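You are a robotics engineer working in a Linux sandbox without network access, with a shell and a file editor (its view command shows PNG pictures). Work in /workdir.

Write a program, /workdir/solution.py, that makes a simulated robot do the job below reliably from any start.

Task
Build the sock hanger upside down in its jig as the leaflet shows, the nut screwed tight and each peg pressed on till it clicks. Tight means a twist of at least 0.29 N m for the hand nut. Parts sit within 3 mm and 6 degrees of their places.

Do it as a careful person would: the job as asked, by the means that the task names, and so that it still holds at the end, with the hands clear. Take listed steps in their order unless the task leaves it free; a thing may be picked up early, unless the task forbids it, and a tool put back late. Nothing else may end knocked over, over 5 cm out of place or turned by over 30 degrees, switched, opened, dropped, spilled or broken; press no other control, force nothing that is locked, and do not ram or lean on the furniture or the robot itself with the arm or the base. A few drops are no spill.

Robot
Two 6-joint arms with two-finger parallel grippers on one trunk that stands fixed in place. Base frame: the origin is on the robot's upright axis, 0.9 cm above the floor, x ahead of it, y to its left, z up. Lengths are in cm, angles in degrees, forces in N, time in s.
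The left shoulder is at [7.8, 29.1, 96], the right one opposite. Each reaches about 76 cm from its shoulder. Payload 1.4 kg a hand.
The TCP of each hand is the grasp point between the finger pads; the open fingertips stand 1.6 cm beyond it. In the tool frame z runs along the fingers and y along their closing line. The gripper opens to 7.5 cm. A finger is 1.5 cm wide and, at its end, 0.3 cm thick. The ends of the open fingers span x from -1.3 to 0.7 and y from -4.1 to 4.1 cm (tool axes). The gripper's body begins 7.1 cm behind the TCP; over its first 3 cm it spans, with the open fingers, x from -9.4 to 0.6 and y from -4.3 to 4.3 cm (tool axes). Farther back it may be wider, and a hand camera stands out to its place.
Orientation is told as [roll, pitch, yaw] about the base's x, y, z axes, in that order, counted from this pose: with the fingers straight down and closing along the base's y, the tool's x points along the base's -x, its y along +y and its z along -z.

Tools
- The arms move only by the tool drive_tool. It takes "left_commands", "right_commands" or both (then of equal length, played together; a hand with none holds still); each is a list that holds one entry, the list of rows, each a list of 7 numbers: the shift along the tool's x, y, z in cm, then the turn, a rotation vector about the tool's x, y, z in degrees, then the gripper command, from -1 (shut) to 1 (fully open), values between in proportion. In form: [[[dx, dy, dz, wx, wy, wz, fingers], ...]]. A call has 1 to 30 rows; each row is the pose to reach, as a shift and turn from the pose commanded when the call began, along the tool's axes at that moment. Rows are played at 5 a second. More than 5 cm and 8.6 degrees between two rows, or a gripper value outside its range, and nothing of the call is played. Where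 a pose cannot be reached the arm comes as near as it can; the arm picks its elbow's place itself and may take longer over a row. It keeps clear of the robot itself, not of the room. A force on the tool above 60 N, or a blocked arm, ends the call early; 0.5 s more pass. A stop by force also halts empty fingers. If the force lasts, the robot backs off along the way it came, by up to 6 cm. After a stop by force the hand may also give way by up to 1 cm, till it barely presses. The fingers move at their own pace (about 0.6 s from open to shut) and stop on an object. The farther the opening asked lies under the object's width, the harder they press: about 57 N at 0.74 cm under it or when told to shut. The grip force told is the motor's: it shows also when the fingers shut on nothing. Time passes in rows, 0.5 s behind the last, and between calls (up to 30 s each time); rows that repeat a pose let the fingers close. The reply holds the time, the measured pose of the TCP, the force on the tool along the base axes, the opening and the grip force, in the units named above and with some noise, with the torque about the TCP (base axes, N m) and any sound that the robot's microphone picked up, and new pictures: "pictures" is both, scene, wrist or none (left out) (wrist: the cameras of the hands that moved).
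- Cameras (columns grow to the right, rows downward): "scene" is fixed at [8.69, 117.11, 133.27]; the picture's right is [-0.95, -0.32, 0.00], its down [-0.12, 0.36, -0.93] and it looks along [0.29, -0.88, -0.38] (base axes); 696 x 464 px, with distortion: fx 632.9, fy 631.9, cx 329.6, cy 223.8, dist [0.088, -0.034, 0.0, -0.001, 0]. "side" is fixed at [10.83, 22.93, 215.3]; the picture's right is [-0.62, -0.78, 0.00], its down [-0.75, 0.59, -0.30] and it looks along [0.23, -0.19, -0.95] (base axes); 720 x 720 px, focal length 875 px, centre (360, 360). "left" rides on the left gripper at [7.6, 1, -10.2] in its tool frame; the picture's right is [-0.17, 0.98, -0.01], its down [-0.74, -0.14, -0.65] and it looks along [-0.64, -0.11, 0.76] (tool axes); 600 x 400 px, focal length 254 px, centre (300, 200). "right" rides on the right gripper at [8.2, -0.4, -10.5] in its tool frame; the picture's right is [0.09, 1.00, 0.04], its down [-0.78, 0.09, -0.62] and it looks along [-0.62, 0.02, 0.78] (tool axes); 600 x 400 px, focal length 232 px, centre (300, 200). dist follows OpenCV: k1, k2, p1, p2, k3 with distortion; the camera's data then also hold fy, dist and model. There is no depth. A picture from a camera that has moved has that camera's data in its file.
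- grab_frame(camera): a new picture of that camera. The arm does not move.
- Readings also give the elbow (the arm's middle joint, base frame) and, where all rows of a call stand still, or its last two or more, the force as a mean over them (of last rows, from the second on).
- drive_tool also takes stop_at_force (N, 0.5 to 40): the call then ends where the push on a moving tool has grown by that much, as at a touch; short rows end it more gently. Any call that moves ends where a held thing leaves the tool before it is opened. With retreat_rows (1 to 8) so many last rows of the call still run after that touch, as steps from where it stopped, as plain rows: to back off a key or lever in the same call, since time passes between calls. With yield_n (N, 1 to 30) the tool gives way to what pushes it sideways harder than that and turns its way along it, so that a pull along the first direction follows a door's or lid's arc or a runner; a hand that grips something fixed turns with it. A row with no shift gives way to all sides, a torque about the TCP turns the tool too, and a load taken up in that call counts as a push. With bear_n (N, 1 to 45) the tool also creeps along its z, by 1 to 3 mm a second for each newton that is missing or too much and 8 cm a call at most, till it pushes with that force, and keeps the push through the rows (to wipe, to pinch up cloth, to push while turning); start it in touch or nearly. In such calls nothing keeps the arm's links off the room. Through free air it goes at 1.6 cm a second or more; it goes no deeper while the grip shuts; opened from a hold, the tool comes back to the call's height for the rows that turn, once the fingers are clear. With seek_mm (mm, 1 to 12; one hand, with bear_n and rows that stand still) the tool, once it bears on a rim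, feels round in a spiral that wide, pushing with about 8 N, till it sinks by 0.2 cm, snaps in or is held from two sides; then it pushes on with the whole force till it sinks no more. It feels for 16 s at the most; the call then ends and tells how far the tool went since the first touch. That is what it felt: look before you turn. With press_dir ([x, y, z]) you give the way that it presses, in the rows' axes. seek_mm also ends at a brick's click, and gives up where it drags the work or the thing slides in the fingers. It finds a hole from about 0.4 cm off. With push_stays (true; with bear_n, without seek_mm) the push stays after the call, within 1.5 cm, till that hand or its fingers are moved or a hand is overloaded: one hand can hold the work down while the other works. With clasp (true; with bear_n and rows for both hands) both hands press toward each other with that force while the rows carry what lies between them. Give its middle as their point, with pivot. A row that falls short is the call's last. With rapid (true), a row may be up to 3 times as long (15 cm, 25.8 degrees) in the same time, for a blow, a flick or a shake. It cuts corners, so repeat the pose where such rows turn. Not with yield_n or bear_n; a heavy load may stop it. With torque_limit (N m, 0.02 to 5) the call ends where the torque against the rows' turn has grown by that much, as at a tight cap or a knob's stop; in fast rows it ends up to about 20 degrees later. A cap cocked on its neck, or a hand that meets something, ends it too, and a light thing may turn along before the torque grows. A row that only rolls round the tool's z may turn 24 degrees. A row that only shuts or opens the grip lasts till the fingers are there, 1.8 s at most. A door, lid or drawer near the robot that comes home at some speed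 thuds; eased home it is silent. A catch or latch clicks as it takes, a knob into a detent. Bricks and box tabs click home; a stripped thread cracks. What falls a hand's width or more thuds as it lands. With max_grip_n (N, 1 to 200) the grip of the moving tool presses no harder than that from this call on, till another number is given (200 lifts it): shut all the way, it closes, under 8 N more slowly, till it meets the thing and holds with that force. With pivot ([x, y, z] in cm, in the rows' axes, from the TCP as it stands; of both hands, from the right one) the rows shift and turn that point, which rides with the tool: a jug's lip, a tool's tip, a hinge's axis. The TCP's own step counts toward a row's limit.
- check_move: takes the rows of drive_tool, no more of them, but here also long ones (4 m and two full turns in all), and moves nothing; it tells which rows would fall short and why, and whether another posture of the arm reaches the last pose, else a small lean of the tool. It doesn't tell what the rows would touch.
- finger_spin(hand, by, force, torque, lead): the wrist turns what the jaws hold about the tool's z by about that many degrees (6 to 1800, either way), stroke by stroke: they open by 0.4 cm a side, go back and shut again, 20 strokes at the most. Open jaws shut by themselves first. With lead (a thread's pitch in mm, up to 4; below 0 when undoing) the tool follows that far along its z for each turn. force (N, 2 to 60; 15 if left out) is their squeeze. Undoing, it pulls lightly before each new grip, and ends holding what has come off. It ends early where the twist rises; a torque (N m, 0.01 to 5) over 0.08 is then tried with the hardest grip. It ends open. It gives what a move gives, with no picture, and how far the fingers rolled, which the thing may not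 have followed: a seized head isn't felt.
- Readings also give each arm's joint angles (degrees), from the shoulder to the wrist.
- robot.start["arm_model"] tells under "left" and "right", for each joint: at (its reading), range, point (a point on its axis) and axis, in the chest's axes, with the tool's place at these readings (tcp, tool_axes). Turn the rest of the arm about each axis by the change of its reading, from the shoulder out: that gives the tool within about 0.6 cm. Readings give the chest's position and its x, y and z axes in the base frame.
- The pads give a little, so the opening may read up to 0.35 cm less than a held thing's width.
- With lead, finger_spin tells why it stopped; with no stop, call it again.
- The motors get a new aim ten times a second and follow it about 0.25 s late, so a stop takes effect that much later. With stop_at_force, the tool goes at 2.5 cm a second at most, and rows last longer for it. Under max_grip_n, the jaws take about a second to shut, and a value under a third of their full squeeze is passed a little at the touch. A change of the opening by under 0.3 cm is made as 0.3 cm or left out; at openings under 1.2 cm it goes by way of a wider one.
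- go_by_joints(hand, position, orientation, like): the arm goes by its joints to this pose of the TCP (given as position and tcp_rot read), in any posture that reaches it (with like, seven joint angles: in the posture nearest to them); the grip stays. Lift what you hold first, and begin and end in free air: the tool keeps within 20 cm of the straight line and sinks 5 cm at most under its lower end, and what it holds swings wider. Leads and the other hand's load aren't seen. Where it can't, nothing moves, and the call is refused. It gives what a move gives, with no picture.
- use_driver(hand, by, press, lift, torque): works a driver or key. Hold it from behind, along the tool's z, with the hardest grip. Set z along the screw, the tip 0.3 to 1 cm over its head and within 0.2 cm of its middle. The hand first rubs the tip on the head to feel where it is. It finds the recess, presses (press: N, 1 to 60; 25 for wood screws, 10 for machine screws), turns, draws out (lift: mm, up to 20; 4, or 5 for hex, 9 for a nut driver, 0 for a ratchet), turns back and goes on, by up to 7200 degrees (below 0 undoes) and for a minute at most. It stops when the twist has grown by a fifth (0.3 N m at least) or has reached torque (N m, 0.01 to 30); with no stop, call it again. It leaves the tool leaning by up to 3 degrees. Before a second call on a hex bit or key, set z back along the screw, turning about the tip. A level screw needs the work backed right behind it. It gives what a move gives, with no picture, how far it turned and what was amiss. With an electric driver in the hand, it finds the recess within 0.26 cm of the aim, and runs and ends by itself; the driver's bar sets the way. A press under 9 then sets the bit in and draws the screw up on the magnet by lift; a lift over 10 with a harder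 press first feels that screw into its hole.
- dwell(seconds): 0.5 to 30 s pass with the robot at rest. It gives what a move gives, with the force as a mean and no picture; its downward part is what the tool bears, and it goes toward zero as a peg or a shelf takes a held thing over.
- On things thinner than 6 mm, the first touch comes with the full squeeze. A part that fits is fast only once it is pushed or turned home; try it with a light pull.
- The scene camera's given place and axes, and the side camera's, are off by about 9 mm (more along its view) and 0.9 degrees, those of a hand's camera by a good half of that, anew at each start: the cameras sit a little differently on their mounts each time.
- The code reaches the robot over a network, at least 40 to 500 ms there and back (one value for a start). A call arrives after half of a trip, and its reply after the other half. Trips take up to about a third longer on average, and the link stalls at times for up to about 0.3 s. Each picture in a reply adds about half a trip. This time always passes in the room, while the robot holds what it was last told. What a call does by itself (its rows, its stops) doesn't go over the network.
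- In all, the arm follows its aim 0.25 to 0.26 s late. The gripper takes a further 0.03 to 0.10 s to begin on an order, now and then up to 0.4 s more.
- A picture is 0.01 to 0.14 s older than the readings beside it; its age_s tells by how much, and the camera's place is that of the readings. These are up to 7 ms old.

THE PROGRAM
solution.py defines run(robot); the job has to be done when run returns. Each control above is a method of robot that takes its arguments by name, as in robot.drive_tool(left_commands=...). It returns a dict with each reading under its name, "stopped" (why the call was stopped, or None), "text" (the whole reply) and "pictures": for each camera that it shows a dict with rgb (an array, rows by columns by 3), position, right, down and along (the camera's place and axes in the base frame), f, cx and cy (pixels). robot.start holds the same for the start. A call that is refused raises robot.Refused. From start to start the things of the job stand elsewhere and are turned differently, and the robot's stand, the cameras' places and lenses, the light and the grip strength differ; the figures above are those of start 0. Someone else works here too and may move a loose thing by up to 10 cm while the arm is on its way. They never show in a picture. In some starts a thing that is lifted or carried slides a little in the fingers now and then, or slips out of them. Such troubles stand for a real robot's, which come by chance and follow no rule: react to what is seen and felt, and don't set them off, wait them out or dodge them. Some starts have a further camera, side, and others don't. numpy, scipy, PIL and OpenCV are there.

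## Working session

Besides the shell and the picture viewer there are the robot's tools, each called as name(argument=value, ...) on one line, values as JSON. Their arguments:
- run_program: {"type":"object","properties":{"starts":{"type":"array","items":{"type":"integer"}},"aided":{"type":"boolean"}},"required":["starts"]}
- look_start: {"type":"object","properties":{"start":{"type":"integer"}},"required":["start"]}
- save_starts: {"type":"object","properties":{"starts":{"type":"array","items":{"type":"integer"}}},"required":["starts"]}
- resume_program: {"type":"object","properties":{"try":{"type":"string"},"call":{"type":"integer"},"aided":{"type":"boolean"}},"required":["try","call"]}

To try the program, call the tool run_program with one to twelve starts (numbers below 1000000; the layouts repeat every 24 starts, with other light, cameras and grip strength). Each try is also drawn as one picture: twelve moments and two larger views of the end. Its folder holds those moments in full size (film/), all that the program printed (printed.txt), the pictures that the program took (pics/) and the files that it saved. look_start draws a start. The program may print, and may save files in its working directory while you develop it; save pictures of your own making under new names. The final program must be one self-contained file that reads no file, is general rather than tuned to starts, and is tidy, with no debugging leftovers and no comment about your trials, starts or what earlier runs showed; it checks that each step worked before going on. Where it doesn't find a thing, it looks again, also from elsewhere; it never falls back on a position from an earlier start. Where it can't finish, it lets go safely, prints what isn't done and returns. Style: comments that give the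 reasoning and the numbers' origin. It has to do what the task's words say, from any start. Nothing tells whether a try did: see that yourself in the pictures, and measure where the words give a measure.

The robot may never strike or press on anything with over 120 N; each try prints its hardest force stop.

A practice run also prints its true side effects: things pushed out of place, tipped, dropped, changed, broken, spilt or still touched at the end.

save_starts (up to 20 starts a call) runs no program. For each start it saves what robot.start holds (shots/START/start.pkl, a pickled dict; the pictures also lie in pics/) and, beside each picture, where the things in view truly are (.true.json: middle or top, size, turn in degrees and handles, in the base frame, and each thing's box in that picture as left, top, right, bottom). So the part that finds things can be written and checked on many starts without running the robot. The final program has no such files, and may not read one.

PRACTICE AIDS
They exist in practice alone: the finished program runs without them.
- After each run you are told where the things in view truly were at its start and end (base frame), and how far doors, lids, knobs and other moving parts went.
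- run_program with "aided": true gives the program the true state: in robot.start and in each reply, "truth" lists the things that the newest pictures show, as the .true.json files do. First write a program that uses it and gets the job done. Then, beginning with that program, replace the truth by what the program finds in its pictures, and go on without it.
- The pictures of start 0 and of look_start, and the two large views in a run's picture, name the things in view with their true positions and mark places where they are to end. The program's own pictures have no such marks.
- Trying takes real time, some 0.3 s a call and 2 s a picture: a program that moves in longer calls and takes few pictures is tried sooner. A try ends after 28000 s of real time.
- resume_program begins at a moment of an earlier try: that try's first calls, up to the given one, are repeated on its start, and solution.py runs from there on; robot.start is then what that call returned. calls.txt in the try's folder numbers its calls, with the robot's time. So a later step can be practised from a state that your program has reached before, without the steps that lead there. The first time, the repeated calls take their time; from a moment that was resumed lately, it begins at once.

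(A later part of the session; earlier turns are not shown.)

```bash
cd /workdir; cat src/60_plan.py src/62_rake.py
```

```text
# ---------------------------------------------------------------------------
# Planning. The arms reach far only with the fingers leaning outward, and a
# lying peg has to end upright, so one grip often can't take a part to its
# seat. Then the part is laid on a free spot and gripped anew, by either hand.
# ---------------------------------------------------------------------------

PAD = np.array([(x, 0, z) for z in np.arange(-0.5, 1.6, 0.1) for x in np.arange(0.5, -0.7 + 0.845 * (z - 1.58), -0.1)])
PAD_LENGTH = 2.6  # of a finger, level, as far as it comes down beside a part
SPARE = 1.3  # the fingers open this much wider than a part
# A lying peg's level frame (x toward its jaws, z up) in its own, where x is the side that is up.
LYING = pose(axes=np.array([Z, -Y, X]).T)
ALL_ROUND = range(0, 360, 15)
# How the fingers may come down askew on a part: turned about the upright, and leaning sideways.
SKEWS = dict.fromkeys(PARTS, list(itertools.product(ALL_ROUND, [0]))) | {
    "arm": list(itertools.product(range(-40, 41, 20), [0])), "peg": list(itertools.product(range(-50, 51, 10), (-15, 0, 15)))}


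class Grasp:
    """A tool pose in a part's frame, with the pads' patch between two heights centred on x.

    The pads turn the part till their closing line has only those of the part's axes in it that square names.
    """

    def __init__(self, x, low, high, yaw, tilt, width, cost, final=True, square=(1, 1, 0), frame=np.eye(4)):
        axes = tool_axes(yaw, tilt)
        pad = PAD @ axes.T
        lift = low - pad[:, 2].min() + 0.08
        middle = pad[pad[:, 2] + lift < high].mean(0)
        self.pinch, self.from_pinch = frame @ pose(X * x), pose((-middle[0], -middle[1], lift), axes)
        self.tool = self.pinch @ self.from_pinch
        self.yaw, self.tilt, self.width, self.final, self.square = yaw, tilt, width, final, square
        self.cost, self.spot, self.widest = cost + 0.4 * ((tilt - 10) / 40)**2, (x, low), width + 0.3
        self.label = (x, low, yaw, tilt)  #DBG

    def askew(self, kind, yaw, lean):
        """For fingers that come down askew: the tool's pose, the part's width between them, and the added cost.

        A long part swings round as they shut. Of leaning fingers, the lower one is to stand on the floor.
        """
        span, cost = self.width, 0.0
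        if kind in ("arm", "peg") and (yaw or lean):
            span = (span + PAD_LENGTH * math.sin(abs(yaw) * RAD)) / math.cos(yaw * RAD)
            cost = (abs(yaw) / 12)**1.6 * (1 + (kind == "arm")) + abs(lean) / 4 if self.yaw % 180 == 0 else math.inf
        lift = max((span + SPARE + 0.6) / 2 * math.sin(abs(lean) * RAD) - 0.35, 0)
        return self.pinch @ pose(Z * lift, turn(Z * yaw) @ turn(X * lean)) @ self.from_pinch, span, cost


def grasps_for(kind):
    tilts = (-32, -24, -12, 0, 12, 24, 34, 44)
    if kind == "arm":
        body = [Grasp(x, 0.22, ARM_HEIGHT, yaw, tilt, 2 * ARM_HALF_WIDTH, cost + 0.3 * (yaw != 0), abs(x) < 3, Y)
                for x, cost in ((-2.4, 0), (0.6, 0.7), (-4.2, 1.5), (3.6, 1.5)) for yaw in (0, 180) for tilt in tilts]
        return body + [Grasp(ARM_STUDS["yellow"], ARM_HEIGHT + 0.15, ARM_HEIGHT + STUD_HEIGHT, yaw, tilt, 2 * STUD_RADIUS, 6, False)
                       for yaw in (-120, -90, -60, 60, 90, 120) for tilt in (20, 32, 44)]
    if kind == "peg":
        across = [Grasp(x, low, 0.6, yaw, tilt, 2 * PEG_RADIUS, cost, low < -0.3 and x > 2.5, frame=LYING)
                  for x, low, cost in ((2.85, -0.47, 0), (3.7, -0.42, 1.0), (0.8, -0.55, 2.0), (2.6, 0.15, 6.0))
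                  for yaw in (0, 180) for tilt in tilts + (-38, 48)]
        for grasp in across:
            if grasp.spot[0] > 2:  # on the jaws: with a wider gap, a pin of the board would be between the fingers too
                grasp.widest = 1.44
        return across + [Grasp(PEG_LENGTH / 2, -0.32, 0.4, yaw + off, tilt, PEG_LENGTH, 3 + abs(off) / 5, False, (1, 1, 1), LYING)
                         for yaw in (90, -90) for off in (0, -15, 15) for tilt in (-20, 0, 20, 34, 44)]
    radius, low, high = {"disc": (DISC_RADIUS, 0.2, DISC_HEIGHT), "nut": (NUT_RADIUS, 0.3, 1.3)}.get(kind, (PEG_RADIUS, 1.5, 4.2))
    return [Grasp(0, low, high, 0, tilt, 2 * radius, 0) for tilt in tilts]


GRASPS = {kind: grasps_for(kind) for kind in PARTS}
# Held by its end so, an arm stands out ahead on the camera's side, and hangs upright from a tool that leans far out.
STICK_GRASPS = [grasp for grasp in GRASPS["arm"] if not grasp.final and grasp.tilt < -20 and inverse(grasp.tool)[0, 3] > 0]


@functools.lru_cache
def approaches(kind):
    """The tool poses, widths and costs of Grasp.askew, as tables by skew and grasp."""
    table = [[grasp.askew(kind, *skew) for grasp in GRASPS[kind]] for skew in SKEWS[kind]]
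    return [np.array([[entry[k] for entry in row] for row in table]) for k in range(3)]


def bearing(part):
    """The frame that a loose part's grasps refer to: its own, but a peg's roll is left out."""
    if part.kind != "peg":
        return part.pose
    along = part.pose[:3, 2]
    level = unit(np.cross(along, Z))
    return pose(part.position, np.array([np.cross(level, along), level, along]).T)


# One carry: a hand grips a part and takes it to the tool pose end: on a seat, on the table if seat is None, and
# nowhere if end is None too. Of the cost of the part's whole way, risk is the share of this first grip.
Leg = collections.namedtuple("Leg", "cost risk hand part grasp skew end seat")


class Seat:
    """A part's place on the thing that carries it."""

    def __init__(self, base, frame):
        self.base, self.frame, self.part = base, frame, None
        self.fast = self.tried = False  # whether the part is home for good, and whether that has been tried

    def pose(self, scale):
        return self.base.pose @ pose(self.frame[:3, 3] * scale, self.frame[:3, :3])


class Planner:
    REGRIP = 4.0  # the cost of laying a part down on the way

    def __init__(self, place):
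        self.place = place
        self.mistrust = collections.Counter()  # added costs of what has failed lately
        self.shunned = []  # places where a part did not come to rest on the table

    def free_table(self, things):
        """A map, in centimetres with the robot in its middle, of the room to these things and the known ground's rim."""
        free = np.zeros((240, 240), np.uint8)
        cv2.fillConvexPoly(free, cv2.convexHull(np.int32(self.place.ground + 120.5)), 1)
        free = cv2.dilate(free, np.ones((3, 3), np.uint8))
        for x, y, _ in self.shunned:
            cv2.circle(free, (int(x + 120.5), int(y + 120.5)), 4, 0, cv2.FILLED)
        for thing in things:
            for corners in thing.shape.corners:
                cv2.fillConvexPoly(free, cv2.convexHull(np.int32(apply(thing.pose, corners * self.place.scale)[:, :2] + 120.5)), 0)
        return cv2.distanceTransform(free, cv2.DIST_L2, 5).T

    def spots(self, part, least=1.9):
        """Poses on the bare table that leave this much room, with their costs."""
        place = self.place
        free = self.free_table(thing for thing in place.things if thing is not part)
        rest = {"peg": turn(Y * 3) @ LYING[:3, :3].T}.get(part.kind, np.eye(3))
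        grid = np.array(list(itertools.product(range(20, 70, 4), range(-68, 69, 4))))
        frames, costs = [], []
        for yaw in range(0, 360, 30):
            axes = turn(Z * yaw) @ rest
            points = CLOUDS[part.kind] * place.scale @ axes.T
            origins = grid - points[:, :2].mean(0)
            cells = np.int32(origins[:, None] + points[:, :2] + 120.5)
            for origin, room in zip(origins, free[cells[..., 0], cells[..., 1]].min(1)):
                if room > least:
                    frames.append(pose((*origin, place.table - points[:, 2].min()), axes))
                    costs.append(4 / min(room, 7) + 10 * (room < 1.9))
        return frames, costs

    def cost_of(self, hand, tool, gaps, obstacles, load=None):
        """The cost of coming down on a pose from above with the first gap between the fingers, and of the others there."""
        worst = 0.0
        for rise, gap in [(0, gap) for gap in gaps] + [(1.5, gaps[0]), (3.5, gaps[0])]:
            links = hand.model.links_for(nudged(tool, Z * rise))
            if joint_room(hand.model.joints_for(links)) < 2:
                return math.inf
            worst = max(worst, self.place.cost_at(hand, links, min(gap, hand.OPEN), obstacles, load))
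            if worst >= CLASH:
                return math.inf
        return worst

    def spot_for(self, hand):
        """A pose of the tool that lays the held part on the table: flat or nearly, or else with the fingers as in a usual grip."""
        place, part = self.place, hand.held
        frames, spot_costs = self.spots(part, 0.9)
        if not place.heights(apply(hand.source, CLOUDS[part.kind] * place.scale), ("jig", "board", *PARTS)).any():
            frames, spot_costs = frames + [hand.source], spot_costs + [8]  # back to where it came from
        flat = inverse(part.frame)
        if part.kind == "peg":  # any side of it may be up
            flat = pose(axes=turn(-Z * heading(-flat[:3, 2]))) @ flat
        pitches = 0, -5, 5, -12, 12
        grips = [flat @ pose(axes=turn(Y * pitch)) for pitch in pitches] + [GRASPS[part.kind][4].tool]
        tools = place.grounded(hand, np.vstack([np.reshape(frames, (-1, 4, 4)) @ grip for grip in grips]))
        room = joint_room(hand.model.links_for(tools))
        costs = np.add.outer(np.abs([*pitches, 20]), spot_costs).ravel() + 6 / np.clip(room, 2, 25)
        costs += norm(tools[:, :3, 3] - part.position) / 40
        costs += 6 * ramp(norm((tools[:, :3, 3] - MOUNT[hand.side])[:, :2]), 45, 65)  # far out, it is hard to pick up again
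        least, best = math.inf, None
        for index in np.argsort(costs):
            if costs[index] < least and room[index] > 2:
                total = costs[index] + self.cost_of(hand, nudged(tools[index], Z * 0.3), [hand.gap + SPARE], place.obstacles(hand))
                if total < least:
                    least, best = total, tools[index]
        if best is None:
            raise Setback(f"there is no spot for the {part.kind}")
        return best

    def roofed(self, part, ghosts):
        """Whether a part would catch on the hanger if it were lifted straight up."""
        place = self.place
        above = place.cloud(part) * (1, 1, 0) + Z * place.hub.position[2]
        return any(thing.shape.distances(apply(inverse(thing.pose), above) / place.scale, 1).min() < 0.3
                   for thing in (*place.things, *ghosts) if thing.mounted)

    def plan(self, part, seats, relays, ghosts=(), direct=True, wielder=None):
        """The first leg of the cheapest way to one of the seats, or into the hand that is to wield it as a stick; or None.

        Costs start as reach alone; the costly check for room is made only for what lies on the best way so far.
        """
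        place, kind = self.place, part.kind
        grasps, skews = GRASPS[kind], SKEWS[kind]
        grips = list(itertools.product(place.hands, grasps))
        lying = nudged(bearing(part), Z * max(place.table - place.cloud(part)[:, 2].min(), 0))  # whatever the estimate's error
        goals = [(seat, seat.pose(place.scale) @ pose(axes=turn(Z * yaw))) for seat in seats for yaw in ((0,) if kind == "arm" else ALL_ROUND)]
        goals = goals or [(None, lying)]
        spots, spot_costs = self.spots(part) if relays else ([], [])
        # One row for each skew at the start, then for each goal, then for each spot; one column for each grip.
        starts, spans, tolls = approaches(kind)
        ends = np.array([frame for _, frame in goals] + spots)[:, None] @ np.array([grasp.tool for grasp in grasps])
        tools = np.concatenate([lying @ starts, ends])
        is_start, is_goal, is_spot = np.split(np.arange(len(tools)), (len(skews), len(skews) + len(goals)))
        links = np.concatenate([hand.model.links_for(tools) for hand in place.hands], 1)
        room = joint_room(links)
        costs = np.where(room < 2, np.inf, 6 / np.clip(room, 2, 25))
        costs += np.interp(np.abs(links[..., 4]), (45, 68, 78), (0, 1, 6))  # near 90 degrees the wrist is singular
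        costs += 5 * ramp(np.abs(links[..., 5]), 108, 116)  # a part may sit some degrees askew in the fingers
        costs += [(grasp.cost + self.mistrust[hand, grasp.yaw, grasp.tilt]) / 2 for hand, grasp in grips]
        costs[is_start] += [self.mistrust[grasp.spot] for _, grasp in grips]
        costs[is_start] += np.tile(tolls, 2) + 10 * self.roofed(part, ghosts)
        costs[is_goal] += [0 if grasp.final else np.inf for _, grasp in grips]
        costs[is_spot] += np.reshape(spot_costs, (-1, 1))
        unchecked, haste = np.ones(costs.shape, bool), 0.5
        if wielder:
            costs[is_goal] = [0 if hand is wielder and grasp in STICK_GRASPS else np.inf for hand, grasp in grips]
            unchecked[is_goal] = False
        for _ in range(2500):
            # The longer the search, the more it favours what it has checked already.
            way = self.cheapest(costs + unchecked * haste, is_start, is_goal, is_spot, direct)
            if way is None:
                return None
            fresh = [step for step in way if unchecked[step]]
            if not fresh:
                (start, grip), (end, _) = way[:2]
                hand, grasp = grips[grip]
                total = sum(costs[step] for step in way) + self.REGRIP * (len(way) / 2 - 1)
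                seat = goals[end - len(skews)][0] if len(way) == 2 else None
                tool = None if wielder and len(way) == 2 else tools[end, grip % len(grasps)]
                return Leg(total, costs[start, grip], hand, part, grasp, skews[start], tool, seat)
            for row, grip in fresh:
                hand, grasp = grips[grip]
                span = spans[row, grip % len(grasps)] if row in is_start else grasp.width
                obstacles = place.obstacles(hand, part) + ([] if row in is_goal else list(ghosts))
                steps = int((span + SPARE - grasp.width) / 1.2) * (row in is_start)  # so fine that no pin fits between
                gaps = np.linspace(span * place.scale + SPARE, grasp.width * place.scale, 2 + steps)
                costs[row, grip] += self.cost_of(hand, tools[row, grip % len(grasps)], gaps, obstacles)
                unchecked[row, grip] = False
                if costs[row, grip] == math.inf:
                    break
            else:
                haste += 0.05
        return None

    def cheapest(self, costs, starts, goals, spots, direct):
        """The cheapest chain of (row, grip) pairs from a start to a goal, with up to three regrips."""
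        grips = np.arange(costs.shape[1])
        first, last = starts[costs[starts].argmin(0)], goals[costs[goals].argmin(0)]
        to_go, stages, best, way = costs[last, grips], [], math.inf, None
        for regrips in range(4 if len(spots) else 1):
            if regrips:
                onward = costs[spots] + to_go
                via = costs[spots] + onward.min(1)[:, None] + self.REGRIP
                to_go = via.min(0)
                stages.insert(0, (via.argmin(0), onward.argmin(1)))
            totals = costs[first, grips] + to_go
            if totals.min() < best and (regrips or direct):
                best, grip = totals.min(), totals.argmin()
                way = [(first[grip], grip)]
                for spot_of, grip_of in stages:
                    spot = spot_of[grip]
                    way += [(spots[spot], grip), (spots[spot], grip_of[spot])]
                    grip = grip_of[spot]
                way.append((last[grip], grip))
        return way


# ---------------------------------------------------------------------------
# Raking. A part that lies too far out or too tight for the open fingers is
# slid along: with the shut fingertips, or with a loose hanger arm for a stick.
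# ---------------------------------------------------------------------------

TIP_RADIUS = 0.7  # of the stick's end; leaning fingertips come to about the same


class Floor:
    """The ground around a part that is to be slid. Places on it are complex numbers, counted from the part's middle."""

    CELL, REACH = 0.5, 36

    def __init__(self, place, part, ground):
        self.middle, cloud = place.middle(part), place.cloud(part)
        self.grid = level_grid(self.middle, self.REACH, self.CELL)
        level = min(place.heights(cloud).max(), PLATE * place.scale)
        self.middle[2] = place.table + level
        heights = place.heights(self.grid.reshape(-1, 3), ("jig", "board", "leaflet", *PARTS), part)
        free = heights.reshape(self.grid.shape[:2]) < level + 0.5
        self.room = self.CELL * (ndimage.distance_transform_edt(free) - ndimage.distance_transform_edt(~free) + 0.5 - free)
        self.slope = np.tensordot((1j, 1), np.gradient(self.room), 1)
        self.rim = ndimage.map_coordinates(ground, np.moveaxis(self.grid[..., :2], 2, 0) + 120, order=0)
        # From above, the part counts as a bar with round ends.
        outline = (cloud - self.middle) @ (1, 1j, 0)
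        self.axis = np.exp(0.5j * np.angle((outline**2).sum()))
        self.radius = np.ptp((outline / self.axis).imag) / 2
        self.half = max(np.ptp((outline / self.axis).real) / 2 - self.radius, 0)
        self.inertia = np.mean(np.abs(outline)**2)

    def at(self, values, places):
        return ndimage.map_coordinates(values, (np.array([places.imag, places.real]) + self.REACH) / self.CELL, order=1)

    def points(self, places):
        return self.middle + np.stack([places.real, places.imag, 0 * places.real], -1)

    def way_left(self):
        """How far it is from each place, round the walls, to an open one in easy reach.

        Tight passages count longer, and so do those far out: beyond 72 cm, not even a stick gets behind the part.
        """
        near, *reaches = (norm((self.grid - point)[..., :2]) for point in (self.middle, *MOUNT.values()))
        reach = np.minimum(*reaches)
        faults = np.abs(reach - 38) - 11, 4.5 - np.minimum(self.room, self.rim), (4 - near) / 4
        left = 8 * np.maximum(faults, 0).sum(0)
        step = self.CELL * (np.interp(self.room, (0, 0.8, 2.7), (20, 3, 1)) + 5 * (self.rim == 0) + 3 * ramp(reach, 64, 72))
        for _ in range(100):
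            straight, slant = (cv2.erode(left, cv2.getStructuringElement(form, (3, 3))) for form in (cv2.MORPH_CROSS, cv2.MORPH_RECT))
            left = np.min([left, straight + step, slant + math.sqrt(2) * step], 0)
        return left

    def nearest(self, tip, middle, axis):
        return middle + axis * np.clip(((tip - middle) / axis).real, -self.half, self.half)

    def slide(self, tip, way):
        """Push the part slowly, in thought, from where tips touch it; yields its spine every 2 mm, and whether it has jammed."""
        middle, axis, jammed = 0 * tip, self.axis + 0 * tip, False

        def shove(point, normal, force, depth):
            lever = np.conj(point - middle)
            spin = (lever * force).imag / self.inertia
            amount = np.maximum(depth, 0) / ((force / normal).real + (lever * normal).imag * spin)
            return middle + amount * force, axis * np.exp(1j * amount * spin)

        while True:
            tip = tip + 0.2 * way
            gap = self.nearest(tip, middle, axis) - tip
            normal, depth = np.exp(1j * np.angle(gap)), self.radius + TIP_RADIUS - np.abs(gap)
            jammed = jammed | (depth > 0.6) | (self.at(self.room, tip) < TIP_RADIUS)
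            force = normal * np.exp(1j * np.clip(np.angle(way / normal), -0.35, 0.35))  # within the cone of friction
            middle, axis = shove(tip + normal * TIP_RADIUS, normal, force, depth)
            for along in np.linspace(-self.half, self.half, 5):
                point = middle + axis * along
                normal = np.exp(1j * np.angle(self.at(self.slope, point)))
                middle, axis = shove(point, normal, normal, self.radius - self.at(self.room, point))
            yield np.array([middle - axis * self.half, middle, middle + axis * self.half]), jammed

    def strokes(self):
        """The strokes that bring the part on: their starts, their ends, and their mean gains if they stray by 4 mm."""
        way, share, stray = np.meshgrid(np.exp(1j * RAD * np.arange(0, 360, 20)), np.linspace(-0.75, 0.75, 7), (0, -0.4, 0.4))
        aside = 1j * way * (share * (self.half * np.abs((self.axis / way).imag) + self.radius) + stray)
        line = aside + np.multiply.outer(np.arange(-10, 10, 0.1), way)
        touching = np.abs(self.nearest(line, 0, self.axis) - line) < self.radius + TIP_RADIUS
        touch, left = np.take_along_axis(line, touching.argmax(0)[None], 0)[0], self.way_left()
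        before = self.at(left, self.axis * self.half * np.arange(-1, 2)).mean()
        found = []
        for steps, (spine, jammed) in zip(range(1, 41), self.slide(touch, way)):
            for run_up in (0.6, 2.5) if steps in (12, 24, 40) else ():  # leaning fingers need the longer one
                gain = np.where(jammed, -10, before - self.at(left, spine).mean(0)).mean(-1) - 0.1 * run_up
                start, end = ((touch + way * length)[..., 0] for length in (-run_up, 0.2 * steps))
                good = (gain > 0.5) & (self.at(self.room, start) > TIP_RADIUS)
                found.append((self.points(start[good]), self.points(end[good]), gain[good]))
        return [np.concatenate(column) for column in zip(*found)]


# A hand takes its tool from the pose start along shift; or else it first has to make the carry fetch, to get a stick.
Stroke = collections.namedtuple("Stroke", "cost hand start shift fetch")


class Raker(Planner):
    def stroke_with(self, hand, load, starts, ends, gains):
        """The best of these strokes for a hand with shut fingers, or with a stick and its pose in the tool; or None.

        The fingers needn't close level for it, so the tool may roll its camera aside and lean far out.
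        """
        place, tip = self.place, SHUT_TIP
        if load:
            tip = np.array(sorted(apply(load[1], load[0].shape.corners[0] * place.scale), key=norm)[4:])
        axes = np.array([tool_axes(heading(starts[0] - MOUNT[hand.side]) + swivel, tilt) @ turn(Z * roll) for swivel, tilt, roll in
                         itertools.product(range(-45, 46, 15), (-40, -20, 0, 20, 35, 44, 52, 60, 70), range(-100, 101, 25))])
        tools = np.array([pose((*-corners.mean(0)[:2], -corners[:, 2].min()), turned) for turned in axes for corners in [tip @ turned.T]])
        tools = np.tile(tools, (2, len(starts), 1, 1, 1))
        tools[..., :3, 3] += np.array([starts, ends])[:, :, None]
        room = joint_room(hand.model.links_for(tools)).min(0)
        costs = np.where(room < 2, np.inf, 8 / np.clip(room, 2, 25)) + 3 * (1 + axes[:, 2] @ unit(tip.mean(0)))
        costs += [[self.mistrust[hand, heading(shift) // 45] - 3 * math.sqrt(gain)] for shift, gain in zip(ends - starts, gains)]
        unchecked, dislike, obstacles = np.ones(costs.shape, bool), np.zeros(costs.shape), place.obstacles(hand, load and load[0])
        for _ in range(1500):
            best = np.unravel_index((costs + unchecked * dislike).argmin(), costs.shape)
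            start, shift = tools[0][best], (ends - starts)[best[0]]
            if costs[best] > 8:
                break
            if not unchecked[best]:
                return Stroke(costs[best], hand, start, shift, None)
            gap = 2 * ARM_HALF_WIDTH * bool(load)
            costs[best] += self.cost_of(hand, nudged(start, Z * 0.5), [gap], obstacles, load) / 2
            for share in (1, 0.66, 0.33):
                if costs[best] < math.inf:
                    fixed = [thing for thing in obstacles if thing.mounted or thing.kind not in PARTS]
                    costs[best] += self.cost_of(hand, nudged(start, shift * share + Z * 0.5), [gap], fixed, load) / 6
            unchecked[best] = False
            dislike[best[0]] += 0.1  # so the search spreads over other strokes and other leans
            dislike[:, best[1]] += 0.1
        return None

    def stroke_for(self, part):
        """The next stroke that rakes a part in, or None."""
        place, options = self.place, []
        floor = Floor(place, part, self.free_table(()))
        strokes = floor.strokes()
        if not strokes[0].size:
            return None
        for hand in [hand for hand in place.hands if hand.held] or place.hands:
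            options.append(self.stroke_with(hand, hand.load, *strokes))
            fetches = [self.plan(stick, (), True, wielder=hand) for stick in place.loose("teal") if stick is not part and not hand.held]
            fetch = min(filter(None, fetches), key=lambda leg: leg.cost, default=None)
            stroke = fetch and self.stroke_with(hand, (fetch.part, inverse(STICK_GRASPS[-1].tool)), *strokes)  # the shortest hold
            if stroke:
                options.append(stroke._replace(cost=stroke.cost + 1 + fetch.cost / 6 + self.mistrust[hand], fetch=fetch))
        dbg("RAKE?", part.material, floor.middle, [(s.hand.side[0], round(s.cost, 1), s.shift[:2].round(1), s.fetch and round(s.fetch.cost)) for s in options if s])  #DBG
        return min(filter(None, options), key=lambda stroke: stroke.cost, default=None)
```

```bash
cd /workdir; cat src/50_cell.py src/65_handling.py; cat dev/t_late.py; cat dev/ck.py
```

```text
# ---------------------------------------------------------------------------
# The workplace: what stands where, keeping that up to date, and moving in it
# ---------------------------------------------------------------------------

CLASH = 100.0  # costs from here on mean too little room


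def crowding(room):
    """The cost of passing a thing with this share of the wanted room."""
    return CLASH * (1.4 - room) if room < 0.4 else max(0.0, 1 / room**2 - 0.25)


class Workplace:
    def __init__(self, robot):
        self.estimator = Estimator()
        self.things = self.estimator.things
        self.hands = [Hand(robot, side, self.estimator) for side in ("left", "right")]
        self.shelf = Thing("shelf", SHELF, "dark", pose(), scales=False)
        self.jig = self.hub = None

    @property
    def scale(self):
        return self.estimator.scale

    @property
    def table(self):
        return self.jig.position[2]

    def middle(self, thing):
        return apply(thing.pose, thing.shape.middle * self.scale)

    def cloud(self, part):
        return apply(part.pose, CLOUDS[part.kind] * self.scale)

    def grounded(self, hand, tools):
        """Poses of a tool, raised or lowered till its load, or else a finger, touches the table."""
        points = np.vstack([apply(hand.held.frame, CLOUDS[hand.held.kind] * self.scale), *hand.fingers.shape.corners])
        tools = tools.copy()
        tools[..., 2, 3] = self.table - (tools[..., 2, :3] @ points.T).min(-1)
        return tools

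    def other(self, hand):
        return self.hands[hand is self.hands[0]]

    def screens(self):
        """All that can hide a thing from a camera."""
        return self.things + [self.shelf] + [piece for hand in self.hands for piece in (hand.fingers, hand.palm)]

    def fit(self, hand, picture, thing, slack=np.zeros((6, 6)), guess=()):
        fit = self.estimator.fit(hand.model, picture, thing, self.screens(), slack, guess)
        log_fit(hand, picture, fit)  #DBG
        return fit

    def track(self, hand, picture, thing, scatter=3, support=0.6):
        """Fit a known thing and believe the fit if it is sound; tells whether it was."""
        fit = self.fit(hand, picture, thing)
        sound = fit.support > support and fit.outline > (50 if fit.shown > 0.2 else 140) and fit.surprise < 6
        if sound:
            self.estimator.believe(hand.model, fit, scatter)
        return sound

    def look(self, hand, things):
        picture = hand.picture()
        return [self.track(hand, picture, thing) for thing in things]

    def calibrate(self, hand):
        """Find a camera's place on its bracket from the fingers, seen wide open and nearly shut."""
        picture = hand.picture()
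        fits = [self.fit(hand, picture, hand.fingers, guess=picture.pose[:3, 2] * depth) for depth in np.arange(-1.5, 1.6, 0.5)]
        best = max(fits, key=lambda fit: fit.support)
        if best.support > 0.6:  # weak evidence first: it only brings the guess near enough for the filter to be linear
            self.estimator.believe(hand.model, best, 30)
        self.track(hand, picture, hand.fingers)
        hand.grip(2.0, picture=True)
        self.look(hand, [hand.fingers])

    def cost_at(self, hand, links, gap, obstacles, load=None, margin=0.0):
        """How tight a posture is among the obstacles; load is a part and its pose in the tool."""
        tool, points, room = hand.points(links, gap)
        if load is not None:
            cloud = apply(tool @ load[1], CLOUDS[load[0].kind] * self.scale)
            points, room = np.vstack([points, cloud]), np.append(room, np.full(len(cloud), 0.4))
        cost = crowding(((points[:, 2] - self.table - margin) / room).min())
        # The robot keeps its fingers 1.1 cm from its shelf, but goes by its motors, which may be a centimetre or two off.
        told = apply(chain(hand.side, hand.model.joints_for(links))[0] @ inverse(tool), points[:2 * len(hand.FINGER_POINTS)])
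        cost += 4 * crowding(SHELF.distances(told, 3.2).min() - 1.2)
        for thing in obstacles:
            size = self.scale if thing.scales else 1.0
            extra = margin + {"leaflet": 1.5, "shelf": 1.3, "berth": 10.0}.get(thing.kind, 0.0)  # these are known less well
            local = apply(inverse(thing.pose), points) / size
            near = norm(local - thing.shape.middle) < thing.shape.radius + 2 * room + extra
            if near.any():
                gaps = thing.shape.distances(local[near], 4 + extra) * size - extra
                loose = thing.kind in PARTS and not thing.mounted
                # A loose part may be brushed, though not trodden on.
                cost += min(crowding((gaps / room[near]).min()), 7 - 40 * min(gaps.min(), 0) if loose else math.inf)
        return cost

    def obstacles(self, hand, but=None):
        return [thing for thing in self.things if thing.holder is None and thing is not but] + [
            self.shelf, self.other(hand).berth]

    def route(self, hand, goal, gap):
        """A path of joint angles from where the hand is to the goal, as low as is clear of everything; and how tight it is."""
        obstacles, start = self.obstacles(hand), hand.model.links
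        inside = np.array([JOINT_MIN + 5, JOINT_MAX - 5]) + start - hand.model.joints

        def cost(links, margin=0.0):
            return self.cost_at(hand, links, gap, obstacles, hand.load, margin)

        def climb(links, height, drift):
            """Joint angles along a straight line up to a height above the table."""
            tool = chain(hand.side, links)[0]
            shift = turn(Z * links[0]) @ (*drift, max(0, self.table + height - tool[2, 3]))
            shares = np.linspace(0, 1, math.ceil(norm(shift) / 3.5) + 1)[1:]
            return [links] + [np.clip(solve_joints(hand.side, nudged(tool, shift * share)), *inside) for share in shares]

        at_start, at_goal = cost(start), cost(goal)
        least, path = 1.3 * CLASH, None
        for drift, height in itertools.product(((0, 0), (-5, 0), (5, 0), (0, 5), (0, -5)), (0, 9, 13, 16, 19, 23, 27)):
            up, down = climb(start, height, drift), climb(goal, height, drift)[::-1]
            count = int((np.abs(down[0] - up[-1]) / (2, 2, 3, 4, 5, 8)).max()) + 2
            # At speed the hand strays from its path by up to 2 cm. Out of a tight place it has to get; into one, it needn't.
            checks = itertools.chain((cost(links, 2.0 if count > 4 else 0.7) for links in np.linspace(up[-1], down[0], count)),
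                                     (weight * (cost(links) - end) for weight, end, way in ((1, at_start, up), (2, at_goal, down[::-1]))
                                      for a, b in zip(way, way[1:]) for links in np.linspace(a, b, 4)[1:]))
            worst = 0.0
            for value in checks:
                worst = max(worst, value)
                if worst >= least:
                    break
            else:
                least, path = worst, up[1:] + down
                if worst < 0.01:
                    break
        if path is None:
            raise Setback(f"no clear way for the {hand.side} arm")
        return path or [goal], least + at_goal / 3

    def travel(self, hand, goal, opening=None, picture=False):
        """Take a hand to these joint angles, after the other one has made room."""
        other = self.other(hand)
        if goal is not hand.park and not other.parked:
            self.travel(other, other.park)
        if goal is not hand.park:
            other.rest()
        hand.resync()
        path, tightness = self.route(hand, goal, hand.gap if opening is None else max(opening, hand.gap))
        hand.follow(path, opening=opening, picture=picture, pace=0.4 if tightness > 1 else 1.0)
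        if norm((chain(hand.side, hand.model.links)[0] - chain(hand.side, goal)[0])[:3, 3]) > 1.5: dbg("  ARRIVED off by", (chain(hand.side, hand.model.links)[0] - chain(hand.side, goal)[0])[:3, 3], "tight %.1f" % tightness)  #DBG
        if np.abs(hand.aim - hand.model.joints).max() > 5.5:  # friction alone holds a joint back by up to 3.5 degrees
            raise Setback(f"the {hand.side} arm was held up")




# ---------------------------------------------------------------------------
# Handling: picking a part up, laying it down, and getting it onto its pin
# ---------------------------------------------------------------------------

# How far the pin, screw or stud that a part goes onto stands above the part's seat.
PIN_TOPS = {"arm": PIN_HEIGHT, "disc": SCREW_HEIGHT - ARM_HEIGHT, "nut": SCREW_HEIGHT - ARM_HEIGHT - DISC_HEIGHT,
            "peg": STUD_HEIGHT}


class Handler(Finder):
    hanger_seen = True

    @property
    def hanger(self):
        return [thing for thing in self.things if thing.mounted]

    def hole(self, part):
        """The mouth of a part's hole, in its own frame."""
        return X * ARM_HOLE * self.scale * (part.kind == "arm")

    def pick(self, leg):
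        hand, part, grasp = leg.hand, leg.part, leg.grasp
        dbg("PICK", part.kind, part.material, hand.side, grasp.label, leg.skew, part.position, "cost %.1f" % leg.cost, "seat" if leg.seat else "relay")  #DBG

        approach, span, _ = grasp.askew(part.kind, *leg.skew)

        def tool(rise):
            return nudged(bearing(part) @ approach, Z * rise)

        def expect(planned):
            moved = inverse(planned) @ tool(0)
            if part not in self.things or norm(moved[:3, 3]) > 1.2 or norm(turn_of(moved[:3, :3])) > 15:
                raise Setback(f"the {part.kind} is not where it was")

        planned = tool(0)
        self.travel(hand, hand.model.links_for(tool(3.5)), span * self.scale + SPARE, picture=True)
        picture = hand.picture()
        self.track(hand, picture, hand.fingers, 30)
        self.scan(hand, picture)
        for _ in range(3):
            expect(planned)
            hand.settle(tool(1.5), within=0.35)
            self.estimator.loosen(part, doubt((0.1, 0.1, 0.02), 1))
            self.look(hand, [part])
            if norm((hand.model.pose - tool(0))[:2, 3]) < 0.35:
                break
            if part.kind == "arm":  # its sides fit anywhere along its length, and then either way round
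                self.review(hand, hand.picture(), part)
        else:
            raise Setback(f"the hand does not get over the {part.kind}")
        try:
            if leg.skew[1] or hand.model.links[2] < -42 and part.kind != "arm":
                self.scoop(hand, part, grasp, tool(0))
            else:
                hand.move(tool(0))
                hand.settle(tool(0), within=0.12)
                self.shut(hand, part, grasp, tool(0))
        except Setback:
            self.lose(part)  # it wasn't there, or it has been pushed: it has to be found anew
            raise
        self.take(hand, part, grasp)
        hand.move(nudged(hand.model.pose, Z * 3.5), picture=True)
        self.check_hold(hand)
        dbg("  lifted gap", hand.gap, truth_of(part, self.scale))  #DBG

    def scoop(self, hand, part, grasp, tool):
        """Shut the fingers with their tips bearing lightly on the floor: for a leaning grip, or a stretched, unsteady arm."""
        hand.follow([hand.model.links_for(tool), hand.model.links_for(nudged(tool, -Z * 0.6)) + hand.push_offset(tool[:3, 3], -Z * 2)])
        dbg("    scoop err", hand.model.pose[:3, 3] - tool[:3, 3])  #DBG
        for opening in np.arange(hand.gap - 1, grasp.width, -1.2):
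            hand.grip(opening)
        dbg("    scoop err", hand.model.pose[:3, 3] - tool[:3, 3])  #DBG
        self.shut(hand, part, grasp, hand.model.pose)

    def shut(self, hand, part, grasp, tool):
        """Shut the fingers on a part, if they have got to their pose, and check that it is between them."""
        dbg("    at grasp err", hand.model.pose[:3, 3] - tool[:3, 3], truth_of(part, self.scale))  #DBG
        if norm((hand.model.pose - tool)[:3, 3]) > 0.55:
            raise Setback(f"the fingers do not get around the {part.kind}")
        hand.grip(0)
        narrower = 0.3 if part.kind == "arm" else 0.75  # an arm that has fallen on its side is 4 mm narrower
        if not max(0.2, grasp.width * self.scale - narrower) < hand.gap < grasp.widest * self.scale:
            self.planner.mistrust[grasp.spot] += 3 * (hand.gap >= grasp.widest * self.scale)
            dbg("  gap", hand.gap)  #DBG
            hand.grip(max(hand.gap, grasp.width * self.scale) + SPARE)
            raise Setback(f"the fingers have missed the {part.kind}")

    def take(self, hand, part, grasp):
        """From now on the part rides with the hand, squared up and centred between its fingers."""
        pinch, hand.source = grasp.pinch[:3, 3], bearing(part)
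        frame = inverse(hand.model.pose) @ part.pose @ pose(pinch)
        frame = nudged(frame, -Y * frame[1, 3], swing(frame[:3, :3] @ (frame[1, :3] * grasp.square), Y))
        part.frame, part.holder, part.mounted, hand.held = frame @ pose(-pinch), hand.model, False, part
        self.estimator.put(part, doubt((0.15, 0.07, 0.15), (2, 4, 2)))

    def check_hold(self, hand):
        """Find the held part in the fingers anew: it may have slid, or slipped out."""
        part, picture = hand.held, hand.picture()
        if hand.gap < 0.2:
            raise Setback(f"the {part.kind} is not in the fingers")
        if "peg" in part.kind and hand.gap < 3:  # the pads have rolled it till its sides or its jaws' backs lie flat on them
            along = part.frame[:3, 2]
            side = unit(np.cross(Y, along))
            frames = [pose(part.frame[:3, 3], np.array([x, np.cross(along, x), along]).T) for x in (side, np.cross(along, side))]
            merits = []
            for part.frame in frames:
                merits.append(self.fit(hand, picture, part).merit)
            part.frame = frames[np.argmax(merits)]
        slides = [((slide, 0.02, slide), (0.5, 2 + 10 * slide, 0.5)) for slide in (0.05, 0.3, 0.8)]
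        fits = [self.fit(hand, picture, part, doubt(*slide, hand.model.pose[:3, :3])) for slide in slides]
        merits = [fit.merit + fit.cross_merit - 0.03 * fit.surprise**2 * (part.kind == "peg") for fit in fits]
        best = np.argmax(np.subtract(merits, (0, 0.1, 0.3)))  # long slides are rare
        self.estimator.loosen(part, doubt(*slides[best]))
        # Glare may take half of its edges, shade its ends, and the hub may hide nearly all of it.
        if not self.track(hand, picture, part, support=0.35 + 0.1 * (best + (part.kind != "arm"))) and fits[0].outline > 70:
            raise Setback(f"the {part.kind} sits oddly in the fingers")

    def let_go(self, hand, seat=None):
        """Take the push off, open the fingers and rise clear; the part stays where it is, or settles on its seat."""
        part = hand.held
        hand.relax()
        part.frame, part.holder, hand.held = part.pose, None, None
        self.estimator.put(part, doubt(0.2, 3))
        if seat:
            goal = seat.pose(self.scale)
            axes = goal[:3, :3] if part.kind == "arm" else turn(swing(part.pose[:3, 2], Z)) @ part.pose[:3, :3]
            rise = 0 if seat.fast else {"nut": 0.85, "peg": 0.6}[part.kind]  # till it is screwed on, or has clicked
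            part.frame, part.mounted, seat.part = pose(goal[:3, 3] + Z * rise, axes), True, part
            slack = doubt((0.05, 0.05, 0.05 if seat.fast else 0.3), (0.5, 0.5, 5 if part.kind == "peg" else 1))
            self.estimator.put(part, slack, seat.base)
        hand.grip(hand.gap + SPARE)
        hand.move(nudged(hand.model.pose, Z * 3.5), picture=True)

    def lay_down(self, hand, tool):
        """Put the held part down with the tool at this pose, after a look that the spot is still free."""
        part = hand.held
        self.travel(hand, hand.model.links_for(nudged(tool, Z * 3.5)), picture=True)
        self.scan(hand, hand.picture())
        if self.heights(apply(tool @ part.frame, CLOUDS[part.kind] * self.scale), PARTS).any():
            raise Setback("something lies on the spot")
        tool = self.grounded(hand, tool)
        for depth in (0.5, 1.3):  # feel for the table: the soft arm presses with some newtons
            hand.move(nudged(tool, -Z * depth), pace=0.2, free=False)
            dbg("  felt", (hand.model.pose - tool)[:3, 3], hand.reply[hand.side + "_force"])  #DBG
            if (hand.model.pose - tool)[2, 3] > -0.25:
                break
        if abs((hand.model.pose - tool)[2, 3]) > 1:
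            self.planner.shunned.append(self.middle(part))
            raise Setback(f"the {part.kind} does not come to rest on the table")
        self.let_go(hand)
        middle = self.middle(part)
        part.frame, slack = self.resting(part.kind, middle, heading(part.pose[:3, 2 if part.kind == "peg" else 0]), part)
        self.estimator.put(part, slack, self.jig)
        part.trust = 0.5
        if part not in self.scan(hand, hand.picture()):  # it may cling to a pad; opening wide shakes it off
            dbg("  UNSEEN after laying", truth_of(part, self.scale))  #DBG
            clear = (gap for gap in (hand.OPEN, 6, 4.5) if self.cost_at(hand, hand.model.links, gap, self.obstacles(hand)) < CLASH)
            hand.grip(max(next(clear, 0), hand.gap), picture=True)
            self.scan(hand, hand.picture())
        dbg("  laid", part in self.things, truth_of(part, self.scale))  #DBG

    def stroke(self, part, stroke):
        """Slide a part along, with the tip bearing lightly on the floor, and find it anew; gives it, or None."""
        (_, hand, tool, shift, _), before, count = stroke, self.middle(part), len(self.loose(part.material))
        way = hand, heading(shift) // 45
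        self.planner.mistrust[way] += 1  # it stays only if the stroke fails
        self.travel(hand, hand.model.links_for(nudged(tool, Z * 3.5)), 0, picture=True)
        if hand.held:
            frame = hand.held.frame
            self.check_hold(hand)
            if norm(hand.held.frame[:3, 0] - frame[:3, 0]) > 0.05:  # the stick has slid: the stroke has to be planned anew
                self.planner.mistrust[way] -= 1
                return part
        self.scan(hand, hand.picture())
        if part not in self.things or norm(self.middle(part) - before) > 1.2:
            raise Setback(f"the {part.kind} is not where it was")
        tool = nudged(tool, self.middle(part) - before)
        hand.settle(nudged(tool, Z * 1.8), within=0.25)
        press = hand.push_offset(before, -Z * 2)
        path = [hand.model.links_for(nudged(tool, shift * share)) for share in np.linspace(0, 1, int(2 * norm(shift)))]
        hand.follow(path[:1] + [links + press for links in path], free=False)
        hand.move(nudged(tool, shift - unit(shift) * 0.4 + Z * 3.5), picture=True)
        dbg("  RAKED", shift, truth_of(part, self.scale), "yaw before %.0f" % heading(part.pose[:3, 2 * (part.kind == "peg")]), hand.model.links.round())  #DBG
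        part.frame = nudged(part.frame, shift / 2)
        self.lose(part)
        others = self.loose(part.material)
        self.scan(hand, hand.picture())
        self.gather(part.material, count)
        part = next((new for new in self.loose(part.material) if new not in others), None)
        self.planner.mistrust[way] -= bool(part and norm(self.middle(part) - before) > 1)
        return part

    def over_seat(self, leg, rise):
        """The tool's pose that holds the part upright, this high over its seat."""
        goal = leg.seat.pose(self.scale)
        if leg.part.kind != "arm":  # a round part goes on at the heading that was planned for the tool
            axes = (leg.end @ leg.part.frame)[:3, :3]
            goal = pose(goal[:3, 3], turn(swing(axes[:, 2], goal[:3, 2])) @ axes)
        return nudged(goal, Z * rise) @ inverse(leg.part.frame)

    def miss(self, part, seat):
        return apply(part.pose, self.hole(part)) - apply(seat.pose(self.scale), self.hole(part))

    def rattle(self, amount):
        """The hanger sits loosely in its jig, so it may have shifted as a whole."""
        self.estimator.loosen_together(self.hanger, self.hub.position, amount**2 * doubt((0.02, 0.02, 0.01), (0.05, 0.05, 0.3)))

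    def catch_up(self, hand, arm):
        """If an arm doesn't show where it was, see whether the hanger has turned: the jig leaves it 5 degrees either way."""
        picture, link = hand.picture(), carried(arm.position, self.hub.position)
        if self.fit(hand, picture, arm).support < 0.6:
            play = doubt(0.05, (0.1, 0.1, 3))
            fits = [self.fit(hand, picture, arm, link @ play @ link.T, link[:, 5] * yaw) for yaw in range(-8, 9, 2)]
            best = max(fits, key=lambda fit: fit.merit)
            dbg("  CATCH UP", "%.2f %.0f" % (best.support, best.outline), best.change)  #DBG
            if best.support > 0.8 and best.outline > 100:
                self.estimator.loosen_together(self.hanger, self.hub.position, play)
                self.estimator.believe(hand.model, best, 3)

    def sight(self, leg):
        """How far the held part's hole is from its seat, by one picture of both."""
        hand, part, base = leg.hand, leg.part, leg.seat.base
        self.estimator.loosen(part, doubt((0.03, 0.02, 0.03), (0.3, 0.7, 0.3)))
        self.estimator.loosen(base, doubt((0.01, 0.01, 0.005), (0.03, 0.03, 0.1)))
        self.rattle(1)
        picture = hand.picture()
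        if not self.track(hand, picture, part, 1):
            self.check_hold(hand)
        self.hanger_seen = any([self.track(hand, picture, thing, 1 if thing is base else 5, 0.45 if thing is self.hub else 0.6)
                                for thing in self.hanger])
        return self.miss(part, leg.seat)

    def landings(self, leg, catch):
        """Set the held part down on its pin, again and again; the hole finds the pin from as far off as catch.

        After each landing near the pin, this gives the part's height over its seat, and the height of the pin's top.
        Resting there, the part's height is known, so one picture tells the miss in both level directions. Each
        landing that fails rules out a spot, so the aim moves on.
        """
        hand, part = leg.hand, leg.part
        top = PIN_TOPS[part.kind] * self.scale
        self.travel(hand, hand.model.links_for(self.over_seat(leg, top + 2.2)), picture=True)
        self.check_hold(hand)
        self.look(hand, [self.jig])
        self.rattle(2)
        if leg.seat.base.kind == "arm":
            self.catch_up(hand, leg.seat.base)
        self.sight(leg)
        spots = level_grid((0, 0), 0.6, 0.025).reshape(-1, 3)[:, :2]
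        untried, aim, slide, levels, bias = np.ones(len(spots)), np.zeros(2), np.zeros(2), [], np.zeros(3)
        for _ in range(6):
            for _ in range(3):
                hand.move(nudged(self.over_seat(leg, top + 0.6), bias), picture=True)
                miss = self.sight(leg)
                dbg("  hover", miss, truth_of(part, self.scale))  #DBG
                if norm((miss - bias)[:2]) < 0.4 and top - 0.3 < miss[2] < top + 1.2:
                    break
            if miss[2] < top - 0.3:  # it doesn't come up, so the pin holds it, wherever the pictures have put that
                self.rattle(10)
                return
            for _ in range(6):
                hole = apply(part.frame, self.hole(part))
                target = apply(leg.seat.pose(self.scale), self.hole(part)) + bias + (*(aim - slide), top)
                hand.line_up(hole, target, catch / 2)
                hand.land(hole, target)
                miss = self.push(leg, 2, 2)
                dbg("  land", miss, "want", bias + (*aim, top), truth_of(part, self.scale))  #DBG
                if norm(miss[:2]) < 0.5:
                    yield miss[2], top + bias[2]
                if norm(miss[:2]) > 0.7 or not -0.4 < miss[2] - top < 0.8:
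                    break
                ray = unit(target - hand.model.camera[:3, 3])
                spread = 0.2**2 * np.outer(ray, ray) + np.diag([0.05, 0.05, 0.08])**2  # a picture tells little of range
                gain = spread[2] / spread[2, 2]
                levels.append(miss[2] - top)
                landed = (miss - gain * levels[-1])[:2]
                slide = np.clip(slide + 0.4 * (landed - aim), -0.2, 0.2)
                bias, spread = gain * max(np.median(levels[-4:]), -0.05), (spread - np.outer(gain, spread[2]))[:2, :2]
                for spot, share in ((landed, 0.8), (aim, 0.25)):
                    untried *= 1 - share * ramp(norm(spots - spot), 1.4 * catch, 0.6 * catch)
                chance = untried * np.exp(-np.sqrt((spots @ np.linalg.inv(spread) * spots).sum(1)))
                aim = spots[ndimage.gaussian_filter(chance.reshape(49, 49), 26 * catch).argmax()]
                if angle_between(part.pose[:3, 2], Z) > 3.5 or norm((self.miss(part, leg.seat) - miss)[:2]) > 0.6:
                    break
            short = top + 1 - self.miss(part, leg.seat)[2]
            if short > 0:
                hand.move(nudged(hand.model.pose, Z * short))
        raise Setback(f"the {part.kind} did not find its pin")

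    def push(self, leg, force, shaking, depth=0.4, rub=0):
        """Push the held part down lightly; gives its miss after that."""
        leg.hand.sink(apply(leg.part.frame, self.hole(leg.part)), force, depth, shaking, rub)
        return self.sight(leg)

    def thread(self, leg):
        """Get the held part's hole over its pin, which leaves about a millimetre of room: it is on once it has sunk by 2 mm."""
        for level, top in self.landings(leg, 0.065):
            miss = self.push(leg, 3, 2.5) if 0.06 < top - level < 0.3 else self.miss(leg.part, leg.seat)
            if miss[2] != level: dbg("  sink", miss, truth_of(leg.part, self.scale))  #DBG
            if max(top, level) - miss[2] > 0.22 and norm(miss[:2]) < 0.5 and (leg.part.kind == "nut" or self.lower(leg)):
                return

    def lower(self, leg):
        """Slide an arm or the disc down its pin; tells whether the pin holds it.

        An arm that rests on the hub's ribs is rubbed across till it drops between them.
        """
        miss = self.miss(leg.part, leg.seat)
        for rub in (2.5, 3.5, 4.5, 5, 6):
            if miss[2] < 0.35 or norm(miss[:2]) > 0.6:
                break
            miss = self.push(leg, 1.5, 2, min(miss[2], 0.8), rub * (leg.part.kind == "arm"))
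            dbg("  lower", self.miss(leg.part, leg.seat), truth_of(leg.part, self.scale))  #DBG
        if miss[2] > 0.9 and norm(miss[:2]) < 0.6:
            raise Setback(f"the {leg.part.kind} does not go down")
        return norm(miss[:2]) < 0.6

exec(open('/workdir/dev/ck.py').read())
import time
def show(l): return l and (l.hand.side,l.grasp.label,l.skew,'cost %.1f risk %.1f'%(l.cost,l.risk),bool(l.seat))
def built(W,upto):
    b={}
    for m,(kind,count) in KIT.items():
        seats=b[m]=W.seats_for(m,b)
        if m==upto: return seats
        for p in W.loose(m): W.estimator.forget(p)
        for s in seats:
            s.part=Thing(kind,SHAPES[kind],m,s.pose(W.scale)); s.part.mounted=True; W.estimator.put(s.part,doubt(.1,1))
if __name__=='__main__':
  rng=np.random.default_rng(0)
  for k in range(7):
    W,=restore(None,'runs/060_start85/ready3.pkl'); DBG['on']=False
    seats=built(W,'red'); p=W.loose('red')[0]
    if k: p.frame=nudged(p.frame,rng.normal(0,.3,3)*(1,1,0),Z*rng.normal(0,2))
    t=time.time(); l=W.planner.plan(p,seats,True)
    print(W.middle(p),'%.0f'%heading(p.pose[:3,2]),show(l),l and l.hand.model.links_for(bearing(p)@l.grasp.askew('peg',*l.skew)[0]).round(),'%.1f s'%(time.time()-t), [t.position for t in W.things if t.kind=='leaflet'])
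  print(W.planner.stroke_for(p))
import sys,glob; sys.path.insert(0,'/workdir/dev')
G={'__name__':'<run_path>'}; exec(compile(''.join(open(f).read() for f in sorted(glob.glob('/workdir/src/*.py'))),'solution.py','exec'),G); globals().update({k:v for k,v in G.items() if k!='__name__'})
DBG['on']=False
```

```bash
cd /workdir; ls runs/060_start21; grep -n "CLEAR?\|RAKE?\|SETBACK\|STROKE\|LEG\|CHECK" runs/060_start21/dbg.txt | cut -c1-220 | head -60
```

```text
calls.txt
dbg.txt
film
film.png
lead.txt
pics
printed.txt
ready0.pkl
ready1.pkl
ready2.pkl
ready3.pkl
ready4.pkl
solution.py
stock.pkl
v
453:CLEAR? dark [ 45.85 -20.43  74.59] 1.7 0.8
496:CLEAR? yellow [ 21.16 -16.89  74.66] None None
497:RAKE? yellow [ 18.66 -17.77  73.79] [('l', -4.2, array([1.5, 8.5]), 2), ('r', -3.7, array([1.5, 8.5]), 4)]
524:RAKE? yellow [ 18.67 -17.82  73.85] [('l', -5.3, array([1.5, 8.5]), None)]
618:RAKE? yellow [ 18.32 -10.9   73.85] []
644:CLEAR? yellow [ 31.31 -26.83  75.46] 1.4 1.2
706:CLEAR? yellow [ 21.05 -10.24  74.89] None None
707:RAKE? yellow [ 18.47 -10.74  73.87] [('l', -3.8, array([0.9, 5.3]), 1)]
732:RAKE? yellow [ 18.48 -10.75  73.88] []
757:CLEAR? yellow [ 21.04 -10.23  74.9 ] None None
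758:RAKE? yellow [ 18.46 -10.74  73.88] []
759:CLEAR? blue [ 40.8  -30.22  75.65] 8.0 3.3
```

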